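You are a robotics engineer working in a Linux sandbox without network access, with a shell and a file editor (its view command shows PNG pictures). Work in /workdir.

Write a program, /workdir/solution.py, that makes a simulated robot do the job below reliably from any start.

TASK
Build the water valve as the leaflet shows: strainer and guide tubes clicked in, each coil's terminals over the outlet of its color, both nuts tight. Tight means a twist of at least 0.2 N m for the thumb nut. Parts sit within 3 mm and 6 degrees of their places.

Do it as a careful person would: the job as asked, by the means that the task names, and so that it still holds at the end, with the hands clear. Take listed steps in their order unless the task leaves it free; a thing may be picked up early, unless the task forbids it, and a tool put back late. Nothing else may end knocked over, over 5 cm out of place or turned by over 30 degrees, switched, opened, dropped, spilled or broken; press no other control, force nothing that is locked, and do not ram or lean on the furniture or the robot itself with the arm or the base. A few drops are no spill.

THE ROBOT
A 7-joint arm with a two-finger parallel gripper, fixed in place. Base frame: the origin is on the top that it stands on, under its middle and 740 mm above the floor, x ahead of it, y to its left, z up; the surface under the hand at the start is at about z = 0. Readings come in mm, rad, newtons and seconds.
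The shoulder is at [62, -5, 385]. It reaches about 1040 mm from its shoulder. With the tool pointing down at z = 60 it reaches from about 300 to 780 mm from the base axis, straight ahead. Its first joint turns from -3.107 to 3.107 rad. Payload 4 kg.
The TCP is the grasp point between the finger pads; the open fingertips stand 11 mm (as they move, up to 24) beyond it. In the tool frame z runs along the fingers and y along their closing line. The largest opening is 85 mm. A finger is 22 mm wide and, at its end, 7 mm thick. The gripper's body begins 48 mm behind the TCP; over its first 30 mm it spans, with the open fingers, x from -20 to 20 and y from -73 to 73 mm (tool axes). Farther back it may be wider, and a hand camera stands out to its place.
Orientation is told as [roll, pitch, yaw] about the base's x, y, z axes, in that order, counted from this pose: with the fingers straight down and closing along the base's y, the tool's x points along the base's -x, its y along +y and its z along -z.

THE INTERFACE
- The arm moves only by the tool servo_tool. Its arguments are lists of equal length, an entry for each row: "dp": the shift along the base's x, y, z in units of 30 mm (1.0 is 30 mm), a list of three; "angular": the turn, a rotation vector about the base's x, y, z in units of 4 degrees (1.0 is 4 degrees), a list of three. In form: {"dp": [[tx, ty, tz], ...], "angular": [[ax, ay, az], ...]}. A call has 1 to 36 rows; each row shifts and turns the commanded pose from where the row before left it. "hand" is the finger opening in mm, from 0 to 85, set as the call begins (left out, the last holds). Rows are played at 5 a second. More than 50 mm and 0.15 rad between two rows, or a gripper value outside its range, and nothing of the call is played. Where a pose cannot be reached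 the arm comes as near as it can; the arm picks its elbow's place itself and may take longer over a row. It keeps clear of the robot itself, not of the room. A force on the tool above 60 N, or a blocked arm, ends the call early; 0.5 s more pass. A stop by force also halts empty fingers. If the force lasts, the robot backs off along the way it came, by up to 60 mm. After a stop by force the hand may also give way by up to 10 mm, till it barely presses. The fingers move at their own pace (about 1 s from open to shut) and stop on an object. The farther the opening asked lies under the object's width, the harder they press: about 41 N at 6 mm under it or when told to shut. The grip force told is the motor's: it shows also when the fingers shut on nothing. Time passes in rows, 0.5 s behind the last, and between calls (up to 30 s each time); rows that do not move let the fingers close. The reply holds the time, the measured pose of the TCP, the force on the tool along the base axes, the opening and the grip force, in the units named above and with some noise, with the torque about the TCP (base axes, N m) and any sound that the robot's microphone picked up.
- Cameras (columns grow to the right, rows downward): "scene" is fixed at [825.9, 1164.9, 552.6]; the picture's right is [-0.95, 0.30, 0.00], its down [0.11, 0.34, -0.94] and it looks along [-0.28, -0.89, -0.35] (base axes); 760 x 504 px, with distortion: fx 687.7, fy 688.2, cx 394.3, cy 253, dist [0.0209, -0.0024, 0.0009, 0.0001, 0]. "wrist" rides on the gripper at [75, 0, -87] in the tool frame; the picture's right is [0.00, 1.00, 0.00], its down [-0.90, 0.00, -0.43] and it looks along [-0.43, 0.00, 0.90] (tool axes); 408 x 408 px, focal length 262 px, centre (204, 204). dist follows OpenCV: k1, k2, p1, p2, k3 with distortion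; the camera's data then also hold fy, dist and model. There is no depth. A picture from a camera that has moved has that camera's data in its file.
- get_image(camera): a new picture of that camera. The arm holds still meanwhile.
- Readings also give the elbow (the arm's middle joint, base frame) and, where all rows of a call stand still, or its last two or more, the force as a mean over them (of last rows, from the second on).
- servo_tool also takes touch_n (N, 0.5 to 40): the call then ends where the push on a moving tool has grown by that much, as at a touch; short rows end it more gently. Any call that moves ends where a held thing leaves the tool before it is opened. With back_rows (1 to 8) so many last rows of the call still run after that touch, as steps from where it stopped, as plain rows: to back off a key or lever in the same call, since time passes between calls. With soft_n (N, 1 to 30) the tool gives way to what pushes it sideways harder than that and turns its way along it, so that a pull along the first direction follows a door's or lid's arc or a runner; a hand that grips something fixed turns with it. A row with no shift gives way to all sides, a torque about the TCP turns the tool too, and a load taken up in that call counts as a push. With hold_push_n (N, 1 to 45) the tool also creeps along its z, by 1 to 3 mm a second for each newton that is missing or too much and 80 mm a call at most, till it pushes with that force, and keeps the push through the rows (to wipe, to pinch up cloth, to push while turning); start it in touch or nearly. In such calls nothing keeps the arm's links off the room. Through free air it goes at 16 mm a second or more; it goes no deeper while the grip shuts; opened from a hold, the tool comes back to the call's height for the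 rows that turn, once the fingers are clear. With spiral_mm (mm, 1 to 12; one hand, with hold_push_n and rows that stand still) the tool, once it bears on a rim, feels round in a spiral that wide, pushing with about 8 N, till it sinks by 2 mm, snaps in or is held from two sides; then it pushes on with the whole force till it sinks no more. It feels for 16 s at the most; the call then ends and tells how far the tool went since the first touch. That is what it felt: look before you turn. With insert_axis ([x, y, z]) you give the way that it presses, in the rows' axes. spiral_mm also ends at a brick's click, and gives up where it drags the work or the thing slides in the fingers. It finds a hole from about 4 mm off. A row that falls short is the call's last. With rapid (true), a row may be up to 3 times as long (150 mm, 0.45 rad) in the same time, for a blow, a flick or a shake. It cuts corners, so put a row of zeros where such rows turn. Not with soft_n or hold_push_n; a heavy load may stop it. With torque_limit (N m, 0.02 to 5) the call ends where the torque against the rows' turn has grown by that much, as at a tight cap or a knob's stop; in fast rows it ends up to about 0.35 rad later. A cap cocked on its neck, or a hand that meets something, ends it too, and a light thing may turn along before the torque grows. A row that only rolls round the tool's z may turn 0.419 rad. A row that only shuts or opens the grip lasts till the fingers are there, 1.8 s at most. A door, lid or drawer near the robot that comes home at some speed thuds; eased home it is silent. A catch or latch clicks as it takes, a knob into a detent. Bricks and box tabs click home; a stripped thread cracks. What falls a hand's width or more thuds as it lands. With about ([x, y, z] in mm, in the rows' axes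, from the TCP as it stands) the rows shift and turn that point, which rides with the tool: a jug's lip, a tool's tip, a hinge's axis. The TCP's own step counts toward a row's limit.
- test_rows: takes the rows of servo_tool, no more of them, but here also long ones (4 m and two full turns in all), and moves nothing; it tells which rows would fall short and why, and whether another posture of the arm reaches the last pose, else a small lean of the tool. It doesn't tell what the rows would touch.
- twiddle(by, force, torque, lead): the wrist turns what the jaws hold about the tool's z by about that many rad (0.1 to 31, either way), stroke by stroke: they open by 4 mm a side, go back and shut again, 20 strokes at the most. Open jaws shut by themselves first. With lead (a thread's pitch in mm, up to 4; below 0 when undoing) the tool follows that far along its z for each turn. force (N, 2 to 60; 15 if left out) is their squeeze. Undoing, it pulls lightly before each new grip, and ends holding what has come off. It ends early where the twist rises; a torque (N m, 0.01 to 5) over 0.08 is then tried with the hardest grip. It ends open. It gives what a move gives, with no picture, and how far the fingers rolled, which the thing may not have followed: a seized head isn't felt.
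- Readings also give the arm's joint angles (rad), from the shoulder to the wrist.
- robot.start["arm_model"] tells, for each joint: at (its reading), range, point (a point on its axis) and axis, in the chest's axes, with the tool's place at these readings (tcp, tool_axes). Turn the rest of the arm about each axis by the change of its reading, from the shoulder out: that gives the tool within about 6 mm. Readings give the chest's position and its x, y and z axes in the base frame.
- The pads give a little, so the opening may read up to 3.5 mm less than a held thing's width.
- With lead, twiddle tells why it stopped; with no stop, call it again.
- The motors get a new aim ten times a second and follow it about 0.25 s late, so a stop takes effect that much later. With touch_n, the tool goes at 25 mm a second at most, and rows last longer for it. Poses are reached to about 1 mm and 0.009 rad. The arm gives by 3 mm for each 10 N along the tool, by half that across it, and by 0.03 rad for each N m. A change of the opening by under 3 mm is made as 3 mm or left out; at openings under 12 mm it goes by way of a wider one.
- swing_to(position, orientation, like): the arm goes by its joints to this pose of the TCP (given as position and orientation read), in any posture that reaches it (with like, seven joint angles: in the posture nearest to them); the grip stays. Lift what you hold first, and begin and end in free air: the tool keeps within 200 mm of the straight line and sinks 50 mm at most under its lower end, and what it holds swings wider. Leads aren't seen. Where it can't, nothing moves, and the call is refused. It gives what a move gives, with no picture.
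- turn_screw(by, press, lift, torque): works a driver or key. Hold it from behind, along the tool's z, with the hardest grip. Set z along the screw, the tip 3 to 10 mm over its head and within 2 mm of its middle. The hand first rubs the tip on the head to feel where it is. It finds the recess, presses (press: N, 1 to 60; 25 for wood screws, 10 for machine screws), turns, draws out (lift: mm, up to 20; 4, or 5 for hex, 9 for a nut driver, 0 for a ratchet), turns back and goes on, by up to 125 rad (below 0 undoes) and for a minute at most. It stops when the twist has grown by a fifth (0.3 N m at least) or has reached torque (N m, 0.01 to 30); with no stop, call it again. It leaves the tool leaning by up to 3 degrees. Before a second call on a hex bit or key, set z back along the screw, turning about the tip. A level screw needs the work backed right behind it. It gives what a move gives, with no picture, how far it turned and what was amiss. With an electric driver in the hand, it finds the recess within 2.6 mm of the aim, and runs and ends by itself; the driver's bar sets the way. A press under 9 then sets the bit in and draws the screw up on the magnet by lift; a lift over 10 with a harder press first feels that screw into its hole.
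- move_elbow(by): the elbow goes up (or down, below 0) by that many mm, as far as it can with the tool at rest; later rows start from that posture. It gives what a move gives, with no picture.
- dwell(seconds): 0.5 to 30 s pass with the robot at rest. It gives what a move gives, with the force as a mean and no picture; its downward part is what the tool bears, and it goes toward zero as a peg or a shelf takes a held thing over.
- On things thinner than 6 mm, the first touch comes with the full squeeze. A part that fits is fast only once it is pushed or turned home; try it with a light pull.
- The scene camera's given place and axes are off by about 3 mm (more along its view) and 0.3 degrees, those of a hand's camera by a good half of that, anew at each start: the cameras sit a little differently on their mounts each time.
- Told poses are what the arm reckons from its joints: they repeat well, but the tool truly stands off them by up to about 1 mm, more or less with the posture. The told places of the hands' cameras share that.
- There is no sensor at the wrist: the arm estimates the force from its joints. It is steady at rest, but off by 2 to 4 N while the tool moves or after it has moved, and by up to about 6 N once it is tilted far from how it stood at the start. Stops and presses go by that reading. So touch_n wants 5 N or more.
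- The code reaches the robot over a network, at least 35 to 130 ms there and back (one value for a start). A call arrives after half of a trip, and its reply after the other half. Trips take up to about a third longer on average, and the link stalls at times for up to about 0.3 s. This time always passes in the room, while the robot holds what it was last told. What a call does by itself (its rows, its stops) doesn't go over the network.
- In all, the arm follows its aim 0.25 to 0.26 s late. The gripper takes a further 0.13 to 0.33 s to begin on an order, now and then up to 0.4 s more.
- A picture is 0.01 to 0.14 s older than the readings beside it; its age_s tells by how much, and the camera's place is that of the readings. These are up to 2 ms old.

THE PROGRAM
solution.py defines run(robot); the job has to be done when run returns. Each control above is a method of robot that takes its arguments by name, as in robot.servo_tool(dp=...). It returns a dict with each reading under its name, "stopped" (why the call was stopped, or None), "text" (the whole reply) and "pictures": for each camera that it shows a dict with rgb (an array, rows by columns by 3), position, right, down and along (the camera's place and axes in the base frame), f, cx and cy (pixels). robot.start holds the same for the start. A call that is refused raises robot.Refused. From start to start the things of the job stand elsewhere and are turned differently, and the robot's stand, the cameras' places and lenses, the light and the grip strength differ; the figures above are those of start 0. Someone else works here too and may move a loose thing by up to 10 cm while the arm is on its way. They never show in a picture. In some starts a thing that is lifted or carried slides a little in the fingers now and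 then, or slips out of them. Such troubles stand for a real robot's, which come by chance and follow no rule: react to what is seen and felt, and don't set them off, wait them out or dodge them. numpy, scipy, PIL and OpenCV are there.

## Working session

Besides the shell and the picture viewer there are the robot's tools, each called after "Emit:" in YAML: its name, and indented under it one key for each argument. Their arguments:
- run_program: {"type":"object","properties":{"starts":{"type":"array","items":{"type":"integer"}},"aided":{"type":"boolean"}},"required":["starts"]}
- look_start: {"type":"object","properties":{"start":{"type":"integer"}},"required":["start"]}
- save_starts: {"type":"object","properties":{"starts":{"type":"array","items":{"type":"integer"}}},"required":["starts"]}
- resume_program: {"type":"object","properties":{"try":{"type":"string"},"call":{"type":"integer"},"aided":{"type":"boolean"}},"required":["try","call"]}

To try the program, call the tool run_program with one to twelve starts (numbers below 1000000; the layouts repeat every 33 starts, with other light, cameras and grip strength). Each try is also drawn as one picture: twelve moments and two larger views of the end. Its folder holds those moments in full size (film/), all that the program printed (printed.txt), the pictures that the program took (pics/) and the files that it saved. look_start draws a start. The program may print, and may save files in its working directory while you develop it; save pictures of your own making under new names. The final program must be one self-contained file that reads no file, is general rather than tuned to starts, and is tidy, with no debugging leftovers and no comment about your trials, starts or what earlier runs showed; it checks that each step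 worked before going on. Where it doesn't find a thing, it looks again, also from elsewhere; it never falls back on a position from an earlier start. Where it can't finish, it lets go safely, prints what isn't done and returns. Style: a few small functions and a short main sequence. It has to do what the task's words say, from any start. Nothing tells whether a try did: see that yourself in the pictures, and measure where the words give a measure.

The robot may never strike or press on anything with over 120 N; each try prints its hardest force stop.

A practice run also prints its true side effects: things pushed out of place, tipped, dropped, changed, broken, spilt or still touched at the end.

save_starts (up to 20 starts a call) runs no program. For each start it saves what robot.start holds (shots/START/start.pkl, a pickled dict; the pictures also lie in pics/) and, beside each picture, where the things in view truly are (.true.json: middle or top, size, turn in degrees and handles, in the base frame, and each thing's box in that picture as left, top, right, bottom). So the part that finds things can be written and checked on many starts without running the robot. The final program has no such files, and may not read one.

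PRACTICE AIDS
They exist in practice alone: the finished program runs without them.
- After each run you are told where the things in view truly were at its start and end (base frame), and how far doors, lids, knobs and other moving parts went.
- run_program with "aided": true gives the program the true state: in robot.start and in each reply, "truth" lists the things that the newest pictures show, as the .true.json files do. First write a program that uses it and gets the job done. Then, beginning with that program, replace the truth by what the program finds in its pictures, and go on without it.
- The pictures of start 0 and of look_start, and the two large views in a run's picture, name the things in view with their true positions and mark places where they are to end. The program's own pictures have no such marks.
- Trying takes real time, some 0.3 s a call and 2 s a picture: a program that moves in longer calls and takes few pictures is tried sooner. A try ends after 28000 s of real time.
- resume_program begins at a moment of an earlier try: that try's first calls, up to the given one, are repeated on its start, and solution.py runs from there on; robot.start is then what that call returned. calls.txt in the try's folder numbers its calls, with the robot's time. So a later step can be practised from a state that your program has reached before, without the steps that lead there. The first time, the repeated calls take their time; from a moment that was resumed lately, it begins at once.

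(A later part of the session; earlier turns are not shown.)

Emit:
run_program:
  starts: [1060,1061,1062,1063,1064,1065,1066,1067,1068,1069,1070,1071]

```text
start 1060: the program ran to its end; ended at 1030 s after 365 calls; force stops 0; side effects: none; picture: runs/041_start1060/film.png
truly, at the start (base frame, mm): diaphragm middle [421.0, -193.0, 8.0], turned 26.0 degrees; valve plunger middle [621.0, 16.0, 17.0], turned -50.0 degrees; blue coil middle [272.0, 7.0, 14.0], turned 136.0 degrees; diaphragm middle [374.0, 10.0, 8.0], turned 104.0 degrees; valve plunger middle [581.0, 2.0, 17.0], turned 158.0 degrees; green coil middle [240.0, -315.0, 14.0], turned 138.0 degrees; diaphragm middle [513.0, -66.0, 8.0], turned 110.0 degrees; valve plunger middle [680.0, -58.0, 17.0], turned -16.0 degrees; brown coil middle [193.0, -65.0, 14.0], turned 13.0 degrees; coil yoke middle [139.0, -286.0, 7.0], turned -110.0 degrees; guide tube middle [475.0, -135.0, 12.0], turned -41.0 degrees; guide tube middle [517.0, 262.0, 12.0], turned -120.0 degrees; guide tube middle [238.0, 167.0, 12.0], turned 110.0 degrees; thumb nut middle [64.0, -403.0, 9.0], turned 64.0 degrees; thumb nut middle [255.0, -402.0, 9.0], turned 108.0 degrees; inlet strainer middle [650.0, 71.0, 14.0], turned 86.0 degrees
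truly, at the end (base frame, mm): blue coil middle [345.0, -67.0, 62.0], turned -133.0 degrees; green coil middle [313.0, -100.0, 62.0], turned -135.0 degrees; brown coil middle [279.0, -133.0, 62.0], turned -136.0 degrees; coil yoke middle [315.0, -102.0, 83.0], turned -135.0 degrees; guide tube middle [347.0, -70.0, 58.0], turned -43.0 degrees; guide tube middle [282.0, -135.0, 58.0], turned 105.0 degrees; guide tube middle [315.0, -102.0, 58.0], turned 35.0 degrees; thumb nut middle [255.0, -162.0, 88.0], turned 100.0 degrees; thumb nut middle [374.0, -43.0, 88.0], turned 101.0 degrees; inlet strainer middle [351.0, -139.0, 37.0], turned 55.0 degrees; leaflet middle [504.0, -303.0, 133.0], turned -137.0 degrees; plunger holder middle [534.0, 60.0, 8.0], turned -135.0 degrees
the valve is built

start 1061: the program ran to its end; ended at 995 s after 368 calls; force stops 0; side effects: none; picture: runs/041_start1061/film.png
truly, at the start (base frame, mm): diaphragm middle [738.0, 3.0, 8.0], turned -42.0 degrees; valve plunger middle [468.0, 280.0, 17.0], turned -92.0 degrees; blue coil middle [352.0, 60.0, 14.0], turned 133.0 degrees; diaphragm middle [758.0, 200.0, 8.0], turned -73.0 degrees; valve plunger middle [501.0, 66.0, 17.0], turned 2.0 degrees; green coil middle [300.0, -180.0, 14.0], turned 96.0 degrees; diaphragm middle [695.0, 85.0, 8.0], turned -61.0 degrees; valve plunger middle [768.0, 88.0, 17.0], turned -99.0 degrees; brown coil middle [562.0, -24.0, 14.0], turned -176.0 degrees; coil yoke middle [116.0, -259.0, 7.0], turned 12.0 degrees; guide tube middle [597.0, 220.0, 12.0], turned 143.0 degrees; guide tube middle [502.0, 216.0, 12.0], turned -152.0 degrees; guide tube middle [422.0, 160.0, 12.0], turned -165.0 degrees; thumb nut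 middle [374.0, -168.0, 9.0], turned -161.0 degrees; thumb nut middle [317.0, -392.0, 9.0], turned 9.0 degrees; inlet strainer middle [497.0, -115.0, 14.0], turned 40.0 degrees
truly, at the end (base frame, mm): blue coil middle [415.0, 3.0, 62.0], turned -136.0 degrees; green coil middle [383.0, -29.0, 62.0], turned -135.0 degrees; brown coil middle [350.0, -61.0, 62.0], turned -134.0 degrees; coil yoke middle [386.0, -31.0, 83.0], turned 45.0 degrees; guide tube middle [353.0, -64.0, 58.0], turned 91.0 degrees; guide tube middle [385.0, -32.0, 58.0], turned 88.0 degrees; guide tube middle [418.0, 1.0, 58.0], turned 121.0 degrees; thumb nut middle [445.0, 28.0, 88.0], turned -108.0 degrees; thumb nut middle [326.0, -91.0, 88.0], turned 60.0 degrees; inlet strainer middle [422.0, -68.0, 37.0], turned 41.0 degrees; leaflet middle [586.0, -232.0, 133.0], turned -135.0 degrees; plunger holder middle [605.0, 131.0, 8.0], turned -135.0 degrees
the fingers did not close on the diaphragm
the valve is built

start 1062: the program ran to its end; ended at 1005 s after 339 calls; force stops 1, the hardest at 60 N; side effects: none; picture: runs/041_start1062/film.png
truly, at the start (base frame, mm): diaphragm middle [621.0, -446.0, 8.0], turned -85.0 degrees; valve plunger middle [347.0, -339.0, 20.0], turned 22.0 degrees; blue coil middle [-61.0, -256.0, 14.0], turned -57.0 degrees; diaphragm middle [498.0, -160.0, 8.0], turned -81.0 degrees; valve plunger middle [320.0, -350.0, 20.0], turned 104.0 degrees; green coil middle [240.0, -179.0, 14.0], turned -58.0 degrees; diaphragm middle [732.0, -358.0, 8.0], turned 80.0 degrees; valve plunger middle [769.0, -270.0, 17.0], turned -130.0 degrees; brown coil middle [-116.0, -457.0, 14.0], turned -42.0 degrees; coil yoke middle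 [83.0, -250.0, 7.0], turned -178.0 degrees; guide tube middle [303.0, -113.0, 12.0], turned -51.0 degrees; guide tube middle [476.0, -260.0, 12.0], turned 59.0 degrees; guide tube middle [477.0, -399.0, 12.0], turned 102.0 degrees; thumb nut middle [-75.0, -371.0, 9.0], turned -137.0 degrees; thumb nut middle [369.0, -454.0, 9.0], turned 94.0 degrees; inlet strainer middle [718.0, -219.0, 14.0], turned -179.0 degrees
truly, at the end (base frame, mm): blue coil middle [346.0, -291.0, 62.0], turned -179.0 degrees; green coil middle [300.0, -292.0, 62.0], turned -180.0 degrees; brown coil middle [254.0, -292.0, 62.0], turned 179.0 degrees; coil yoke middle [300.0, -295.0, 83.0], turned 180.0 degrees; guide tube middle [346.0, -295.0, 58.0], turned -90.0 degrees; guide tube middle [300.0, -295.0, 58.0], turned 66.0 degrees; guide tube middle [254.0, -295.0, 58.0], turned 24.0 degrees; thumb nut middle [216.0, -295.0, 88.0], turned -82.0 degrees; thumb nut middle [384.0, -295.0, 88.0], turned 116.0 degrees; inlet strainer middle [300.0, -347.0, 37.0], turned 180.0 degrees; leaflet middle [267.0, -586.0, 133.0], turned 179.0 degrees; plunger holder middle [570.0, -335.0, 8.0], turned 180.0 degrees
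the valve is built

start 1063: the program ran to its end; ended at 1073 s after 369 calls; force stops 0; side effects: none; picture: runs/041_start1063/film.png
truly, at the start (base frame, mm): diaphragm middle [577.0, -57.0, 8.0], turned 65.0 degrees; valve plunger middle [551.0, 196.0, 17.0], turned 41.0 degrees; blue coil middle [286.0, 17.0, 14.0], turned -37.0 degrees; diaphragm middle [301.0, 82.0, 8.0], turned 173.0 degrees; valve plunger middle [520.0, -34.0, 17.0], turned 59.0 degrees; green coil middle [151.0, -421.0, 14.0], turned 92.0 degrees; diaphragm middle [471.0, -153.0, 8.0], turned 19.0 degrees; valve plunger middle [612.0, 64.0, 17.0], turned 144.0 degrees; brown coil middle [391.0, -200.0, 14.0], turned 141.0 degrees; coil yoke middle [179.0, -219.0, 7.0], turned 72.0 degrees; guide tube middle [672.0, 208.0, 12.0], turned -119.0 degrees; guide tube middle [674.0, 85.0, 12.0], turned -119.0 degrees; guide tube middle [743.0, 139.0, 12.0], turned 96.0 degrees; thumb nut middle [316.0, -240.0, 9.0], turned -170.0 degrees; thumb nut middle [253.0, -302.0, 9.0], turned 106.0 degrees; inlet strainer middle [340.0, 33.0, 12.0], turned -137.0 degrees
truly, at the end (base frame, mm): blue coil middle [380.0, -32.0, 62.0], turned -134.0 degrees; green coil middle [348.0, -65.0, 62.0], turned -136.0 degrees; brown coil middle [315.0, -97.0, 62.0], turned -135.0 degrees; coil yoke middle [350.0, -66.0, 83.0], turned 45.0 degrees; guide tube middle [350.0, -67.0, 58.0], turned -61.0 degrees; guide tube middle [383.0, -34.0, 58.0], turned 105.0 degrees; guide tube middle [318.0, -100.0, 58.0], turned 91.0 degrees; thumb nut middle [409.0, -8.0, 88.0], turned -174.0 degrees; thumb nut middle [291.0, -126.0, 88.0], turned 5.0 degrees; inlet strainer middle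 [387.0, -104.0, 37.0], turned 117.0 degrees; leaflet middle [551.0, -279.0, 133.0], turned -137.0 degrees; plunger holder middle [569.0, 96.0, 8.0], turned -135.0 degrees
the valve is built

start 1064: the program ran to its end; ended at 1302 s after 496 calls; force stops 0; side effects: none; picture: runs/041_start1064/film.png
truly, at the start (base frame, mm): diaphragm middle [337.0, 210.0, 8.0], turned 37.0 degrees; valve plunger middle [443.0, 77.0, 20.0], turned 3.0 degrees; blue coil middle [381.0, -223.0, 14.0], turned -49.0 degrees; diaphragm middle [808.0, 203.0, 8.0], turned -43.0 degrees; valve plunger middle [635.0, 274.0, 17.0], turned 72.0 degrees; green coil middle [492.0, -121.0, 14.0], turned -75.0 degrees; diaphragm middle [410.0, 140.0, 8.0], turned 152.0 degrees; valve plunger middle [723.0, 152.0, 17.0], turned -128.0 degrees; brown coil middle [240.0, -177.0, 14.0], turned -115.0 degrees; coil yoke middle [270.0, -379.0, 7.0], turned -82.0 degrees; guide tube middle [614.0, 15.0, 12.0], turned -156.0 degrees; guide tube middle [804.0, 299.0, 12.0], turned -126.0 degrees; guide tube middle [546.0, 344.0, 12.0], turned -130.0 degrees; thumb nut middle [551.0, -58.0, 9.0], turned 99.0 degrees; thumb nut middle [398.0, -137.0, 9.0], turned -145.0 degrees; inlet strainer middle [551.0, 46.0, 17.0], turned 117.0 degrees
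truly, at the end (base frame, mm): blue coil middle [486.0, 74.0, 62.0], turned -135.0 degrees; green coil middle [453.0, 41.0, 62.0], turned -135.0 degrees; brown coil middle [421.0, 9.0, 62.0], turned -136.0 degrees; coil yoke middle [456.0, 40.0, 83.0], turned 45.0 degrees; guide tube middle [489.0, 72.0, 58.0], turned -5.0 degrees; guide tube middle [456.0, 39.0, 58.0], turned 103.0 degrees; guide tube middle [424.0, 7.0, 58.0], turned 91.0 degrees; thumb nut middle [515.0, 98.0, 88.0], turned 72.0 degrees; thumb nut middle [397.0, -20.0, 88.0], turned -147.0 degrees; inlet strainer middle [493.0, 2.0, 37.0], turned 109.0 degrees; leaflet middle [764.0, -55.0, 133.0], turned -143.0 degrees; plunger holder middle [675.0, 202.0, 8.0], turned -135.0 degrees
the plunger slipped out of the fingers
the tube slipped out of the fingers
the green coil slipped out of the fingers
the green coil slipped out of the fingers
the valve is built

start 1065: the program ran to its end; ended at 1129 s after 445 calls; force stops 0; side effects: none; picture: runs/041_start1065/film.png
truly, at the start (base frame, mm): diaphragm middle [809.0, 127.0, 8.0], turned 152.0 degrees; valve plunger middle [382.0, 176.0, 17.0], turned -54.0 degrees; blue coil middle [329.0, -130.0, 14.0], turned 128.0 degrees; diaphragm middle [553.0, 353.0, 8.0], turned 93.0 degrees; valve plunger middle [290.0, -24.0, 20.0], turned -113.0 degrees; green coil middle [267.0, -185.0, 14.0], turned -3.0 degrees; diaphragm middle [336.0, 356.0, 8.0], turned 14.0 degrees; valve plunger middle [683.0, 77.0, 17.0], turned 178.0 degrees; brown coil middle [216.0, 140.0, 14.0], turned -118.0 degrees; coil yoke middle [55.0, -254.0, 7.0], turned 177.0 degrees; guide tube middle [640.0, 328.0, 12.0], turned 30.0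 degrees; guide tube middle [449.0, 224.0, 12.0], turned -71.0 degrees; guide tube middle [658.0, 196.0, 12.0], turned 179.0 degrees; thumb nut middle [430.0, -64.0, 9.0], turned 57.0 degrees; thumb nut middle [150.0, -99.0, 9.0], turned -152.0 degrees; inlet strainer middle [505.0, 323.0, 14.0], turned 124.0 degrees
truly, at the end (base frame, mm): blue coil middle [344.0, 74.0, 62.0], turned -136.0 degrees; green coil middle [312.0, 41.0, 62.0], turned -135.0 degrees; brown coil middle [279.0, 9.0, 62.0], turned -135.0 degrees; coil yoke middle [314.0, 39.0, 83.0], turned 45.0 degrees; guide tube middle [282.0, 6.0, 58.0], turned 92.0 degrees; guide tube middle [347.0, 72.0, 58.0], turned 114.0 degrees; guide tube middle [315.0, 39.0, 58.0], turned 110.0 degrees; thumb nut middle [374.0, 98.0, 88.0], turned 48.0 degrees; thumb nut middle [255.0, -20.0, 88.0], turned -163.0 degrees; inlet strainer middle [351.0, 2.0, 37.0], turned 108.0 degrees; leaflet middle [518.0, -174.0, 133.0], turned -135.0 degrees; plunger holder middle [534.0, 202.0, 8.0], turned -135.0 degrees
the valve is built

start 1066: the program ran to its end; ended at 1052 s after 375 calls; force stops 0; side effects: none; picture: runs/041_start1066/film.png
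truly, at the start (base frame, mm): diaphragm middle [586.0, 69.0, 8.0], turned 135.0 degrees; valve plunger middle [753.0, 200.0, 17.0], turned 62.0 degrees; blue coil middle [121.0, -165.0, 14.0], turned -136.0 degrees; diaphragm middle [516.0, 382.0, 8.0], turned -44.0 degrees; valve plunger middle [672.0, 109.0, 17.0], turned -158.0 degrees; green coil middle [103.0, -313.0, 14.0], turned 28.0 degrees; diaphragm middle [561.0, 349.0, 8.0], turned 167.0 degrees; valve plunger middle [496.0, -41.0, 17.0], turned 40.0 degrees; brown coil middle [446.0, -90.0, 14.0], turned 141.0 degrees; coil yoke middle [255.0, -147.0, 7.0], turned -148.0 degrees; guide tube middle [518.0, 16.0, 12.0], turned 146.0 degrees; guide tube middle [789.0, 61.0, 12.0], turned -78.0 degrees; guide tube middle [718.0, 288.0, 12.0], turned -76.0 degrees; thumb nut middle [183.0, -334.0, 9.0], turned -89.0 degrees; thumb nut middle [260.0, -309.0, 9.0], turned -153.0 degrees; inlet strainer middle [372.0, 152.0, 14.0], turned -62.0 degrees
truly, at the end (base frame, mm): blue coil middle [416.0, 74.0, 62.0], turned -135.0 degrees; green coil middle [383.0, 41.0, 62.0], turned -135.0 degrees; brown coil middle [351.0, 9.0, 62.0], turned -135.0 degrees; coil yoke middle [386.0, 39.0, 83.0], turned -135.0 degrees; guide tube middle [418.0, 71.0, 58.0], turned 106.0 degrees; guide tube middle [385.0, 39.0, 58.0], turned 159.0 degrees; guide tube middle [353.0, 6.0, 58.0], turned -44.0 degrees; thumb nut middle [326.0, -21.0, 88.0], turned 6.0 degrees; thumb nut middle [445.0, 98.0, 88.0], turned -161.0 degrees; inlet strainer middle [422.0, 2.0, 37.0], turned -108.0 degrees; leaflet middle [595.0, -138.0, 133.0], turned -134.0 degrees; plunger holder middle [605.0, 202.0, 8.0], turned -135.0 degrees
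the valve is built

start 1067: the program ran to its end; ended at 1111 s after 420 calls; force stops 0; side effects: none; picture: runs/041_start1067/film.png
truly, at the start (base frame, mm): diaphragm middle [544.0, -183.0, 8.0], turned -159.0 degrees; valve plunger middle [511.0, -224.0, 17.0], turned -105.0 degrees; blue coil middle [120.0, -340.0, 14.0], turned 119.0 degrees; valve plunger middle [787.0, -412.0, 17.0], turned 43.0 degrees; green coil middle [-19.0, -337.0, 14.0], turned 143.0 degrees; diaphragm middle [618.0, -411.0, 8.0], turned 171.0 degrees; valve plunger middle [488.0, -385.0, 17.0], turned 139.0 degrees; brown coil middle [275.0, -415.0, 14.0], turned -3.0 degrees; coil yoke middle [64.0, -270.0, 7.0], turned -178.0 degrees; guide tube middle [684.0, -529.0, 12.0], turned 143.0 degrees; guide tube middle [408.0, -110.0, 12.0], turned 37.0 degrees; guide tube middle [753.0, -185.0, 12.0], turned -106.0 degrees; thumb nut middle [155.0, -407.0, 9.0], turned -76.0 degrees; thumb nut middle [74.0, -474.0, 9.0], turned -130.0 degrees; inlet strainer middle [793.0, -320.0, 14.0], turned -48.0 degrees; plunger holder middle [620.0, -335.0, 8.0], turned -180.0 degrees
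truly, at the end (base frame, mm): blue coil middle [396.0, -291.0, 62.0], turned 177.0 degrees; green coil middle [350.0, -292.0, 62.0], turned -179.0 degrees; brown coil middle [304.0, -292.0, 62.0], turned 179.0 degrees; coil yoke middle [350.0, -295.0, 83.0], turned -180.0 degrees; guide tube middle [304.0, -295.0, 58.0], turned 155.0 degrees; guide tube middle [396.0, -295.0, 58.0], turned -33.0 degrees; guide tube middle [350.0, -295.0, 58.0], turned -59.0 degrees; thumb nut middle [434.0, -295.0, 88.0], turned -8.0 degrees; thumb nut middle [266.0, -295.0, 88.0], turned -115.0 degrees; inlet strainer middle [350.0, -347.0, 37.0], turned -90.0 degrees; leaflet middle [383.0, -579.0, 133.0], turned 179.0 degrees; plunger holder middle [620.0, -335.0, 8.0], turned -180.0 degrees
the tube slipped out of the fingers
the yoke slipped out of the fingers
the valve is built

start 1068: the program ran to its end; ended at 1329 s after 509 calls; force stops 0; side effects: none; picture: runs/041_start1068/film.png
truly, at the start (base frame, mm): diaphragm middle [190.0, 264.0, 8.0], turned 142.0 degrees; valve plunger middle [151.0, 613.0, 17.0], turned 179.0 degrees; blue coil middle [348.0, 0.0, 14.0], turned 162.0 degrees; diaphragm middle [275.0, 414.0, 8.0], turned -90.0 degrees; valve plunger middle [282.0, 326.0, 20.0], turned 57.0 degrees; green coil middle [385.0, 77.0, 14.0], turned -18.0 degrees; diaphragm middle [218.0, 674.0, 8.0], turned 168.0 degrees; valve plunger middle [498.0, 572.0, 17.0], turned -136.0 degrees; brown coil middle [172.0, 103.0, 14.0], turned -69.0 degrees; coil yoke middle [507.0, -41.0, 7.0], turned -36.0 degrees; guide tube middle [253.0, 590.0, 12.0], turned 142.0 degrees; guide tube middle [403.0, 245.0, 12.0], turned 40.0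 degrees; guide tube middle [421.0, 665.0, 12.0], turned -126.0 degrees; thumb nut middle [277.0, 73.0, 9.0], turned -21.0 degrees; inlet strainer middle [385.0, 356.0, 14.0], turned 53.0 degrees
truly, at the end (base frame, mm): blue coil middle [291.0, 296.0, 62.0], turned -89.0 degrees; green coil middle [292.0, 250.0, 62.0], turned -90.0 degrees; brown coil middle [292.0, 204.0, 62.0], turned -89.0 degrees; coil yoke middle [294.0, 251.0, 83.0], turned 90.0 degrees; guide tube middle [295.0, 250.0, 58.0], turned -124.0 degrees; guide tube middle [295.0, 296.0, 58.0], turned 133.0 degrees; guide tube middle [295.0, 204.0, 58.0], turned 154.0 degrees; thumb nut middle [295.0, 334.0, 88.0], turned -50.0 degrees; thumb nut middle [295.0, 166.0, 88.0], turned 101.0 degrees; inlet strainer middle [347.0, 250.0, 37.0], turned 43.0 degrees; leaflet middle [570.0, 268.0, 133.0], turned -87.0 degrees; plunger holder middle [335.0, 520.0, 8.0], turned -90.0 degrees
the diaphragm slipped out of the fingers
there is no way to get at the plunger
the tube slipped out of the fingers
the valve is built

start 1069: the program ran to its end; ended at 1141 s after 425 calls; force stops 0; side effects: none; picture: runs/041_start1069/film.png
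truly, at the start (base frame, mm): diaphragm middle [624.0, 51.0, 8.0], turned 134.0 degrees; valve plunger middle [588.0, 208.0, 17.0], turned 56.0 degrees; blue coil middle [429.0, -260.0, 14.0], turned 172.0 degrees; diaphragm middle [558.0, 252.0, 8.0], turned 89.0 degrees; valve plunger middle [584.0, 106.0, 17.0], turned 123.0 degrees; green coil middle [306.0, -362.0, 14.0], turned 48.0 degrees; diaphragm middle [661.0, 371.0, 8.0], turned 63.0 degrees; valve plunger middle [375.0, 110.0, 17.0], turned 135.0 degrees; brown coil middle [419.0, 156.0, 14.0], turned 178.0 degrees; coil yoke middle [283.0, -172.0, 7.0], turned -102.0 degrees; guide tube middle [777.0, 313.0, 12.0], turned 0.0 degrees; guide tube middle [878.0, 60.0, 12.0], turned 135.0 degrees; guide tube middle [811.0, 126.0, 12.0], turned -174.0 degrees; thumb nut middle [380.0, -348.0, 9.0], turned 148.0 degrees; thumb nut middle [480.0, -119.0, 9.0], turned 148.0 degrees; inlet strainer middle [371.0, -1.0, 17.0], turned -155.0 degrees
truly, at the end (base frame, mm): blue coil middle [486.0, 74.0, 62.0], turned -137.0 degrees; green coil middle [454.0, 41.0, 62.0], turned -133.0 degrees; brown coil middle [421.0, 9.0, 62.0], turned -135.0 degrees; coil yoke middle [456.0, 40.0, 83.0], turned -135.0 degrees; guide tube middle [456.0, 39.0, 58.0], turned 74.0 degrees; guide tube middle [424.0, 7.0, 58.0], turned 95.0 degrees; guide tube middle [489.0, 72.0, 58.0], turned 120.0 degrees; thumb nut middle [397.0, -20.0, 88.0], turned 177.0 degrees; thumb nut middle [515.0, 98.0, 88.0], turned 158.0 degrees; inlet strainer middle [493.0, 2.0, 37.0], turned -160.0 degrees; leaflet middle [675.0, -143.0, 133.0], turned -138.0 degrees; plunger holder middle [675.0, 202.0, 8.0], turned -135.0 degrees
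the plunger slipped out of the fingers
the brown coil slipped out of the fingers
the valve is built

start 1070: the program ran to its end; ended at 1152 s after 414 calls; force stops 0; side effects: none; picture: runs/041_start1070/film.png
truly, at the start (base frame, mm): diaphragm middle [536.0, -208.0, 8.0], turned -87.0 degrees; valve plunger middle [589.0, -210.0, 17.0], turned 9.0 degrees; blue coil middle [311.0, -150.0, 14.0], turned -39.0 degrees; diaphragm middle [546.0, -134.0, 8.0], turned -128.0 degrees; valve plunger middle [416.0, -383.0, 17.0], turned -72.0 degrees; diaphragm middle [564.0, -395.0, 8.0], turned -123.0 degrees; valve plunger middle [487.0, -209.0, 17.0], turned -132.0 degrees; brown coil middle [242.0, -89.0, 14.0], turned 161.0 degrees; coil yoke middle [16.0, -264.0, 7.0], turned 164.0 degrees; guide tube middle [546.0, -561.0, 12.0], turned -134.0 degrees; guide tube middle [352.0, -350.0, 12.0], turned 44.0 degrees; guide tube middle [417.0, -196.0, 12.0], turned 48.0 degrees; thumb nut middle [8.0, -339.0, 9.0], turned -65.0 degrees; thumb nut middle [-155.0, -218.0, 9.0], turned 80.0 degrees; inlet strainer middle [452.0, -73.0, 14.0], turned 159.0 degrees; plunger holder middle [520.0, -285.0, 8.0], turned 180.0 degrees
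truly, at the end (base frame, mm): blue coil middle [296.0, -241.0, 62.0], turned 179.0 degrees; green coil middle [250.0, -242.0, 62.0], turned 178.0 degrees; brown coil middle [204.0, -242.0, 62.0], turned -179.0 degrees; coil yoke middle [249.0, -246.0, 83.0], turned -180.0 degrees; guide tube middle [204.0, -245.0, 58.0], turned -105.0 degrees; guide tube middle [250.0, -245.0, 58.0], turned 90.0 degrees; guide tube middle [296.0, -245.0, 58.0], turned -45.0 degrees; thumb nut middle [334.0, -245.0, 88.0], turned -29.0 degrees; thumb nut middle [166.0, -245.0, 88.0], turned -173.0 degrees; inlet strainer middle [250.0, -297.0, 37.0], turned 66.0 degrees; leaflet middle [247.0, -523.0, 133.0], turned -177.0 degrees; plunger holder middle [520.0, -285.0, 8.0], turned 180.0 degrees
the plunger does not sit right
the valve is built

start 1071: the program ran to its end; ended at 1264 s after 487 calls; force stops 0; side effects: none; picture: runs/041_start1071/film.png
truly, at the start (base frame, mm): diaphragm middle [844.0, 171.0, 8.0], turned -30.0 degrees; valve plunger middle [505.0, 370.0, 17.0], turned 109.0 degrees; blue coil middle [354.0, -99.0, 14.0], turned 63.0 degrees; diaphragm middle [334.0, 139.0, 8.0], turned 133.0 degrees; valve plunger middle [703.0, 156.0, 5.0], turned -139.0 degrees; green coil middle [341.0, -232.0, 14.0], turned 56.0 degrees; diaphragm middle [575.0, 249.0, 8.0], turned -128.0 degrees; valve plunger middle [564.0, 342.0, 17.0], turned 161.0 degrees; brown coil middle [400.0, -150.0, 14.0], turned -178.0 degrees; coil yoke middle [243.0, -201.0, 7.0], turned -156.0 degrees; guide tube middle [599.0, 13.0, 12.0], turned 138.0 degrees; guide tube middle [775.0, 312.0, 12.0], turned 72.0 degrees; guide tube middle [768.0,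 20.0, 12.0], turned -136.0 degrees; thumb nut middle [533.0, -14.0, 9.0], turned -12.0 degrees; thumb nut middle [495.0, -87.0, 9.0], turned -54.0 degrees; inlet strainer middle [820.0, 35.0, 14.0], turned 135.0 degrees
truly, at the end (base frame, mm): blue coil middle [487.0, 74.0, 62.0], turned -134.0 degrees; green coil middle [454.0, 41.0, 62.0], turned -134.0 degrees; brown coil middle [422.0, 9.0, 62.0], turned -137.0 degrees; coil yoke middle [457.0, 39.0, 83.0], turned -135.0 degrees; guide tube middle [489.0, 72.0, 58.0], turned 106.0 degrees; guide tube middle [456.0, 39.0, 58.0], turned 88.0 degrees; guide tube middle [424.0, 7.0, 58.0], turned 161.0 degrees; thumb nut middle [515.0, 98.0, 88.0], turned 16.0 degrees; thumb nut middle [397.0, -20.0, 88.0], turned -54.0 degrees; inlet strainer middle [493.0, 2.0, 37.0], turned 145.0 degrees; leaflet middle [593.0, -185.0, 133.0], turned -135.0 degrees; plunger holder middle [670.0, 195.0, 8.0], turned -136.0 degrees
the plunger slipped out of the fingers
the tube slipped out of the fingers
the valve is built
```

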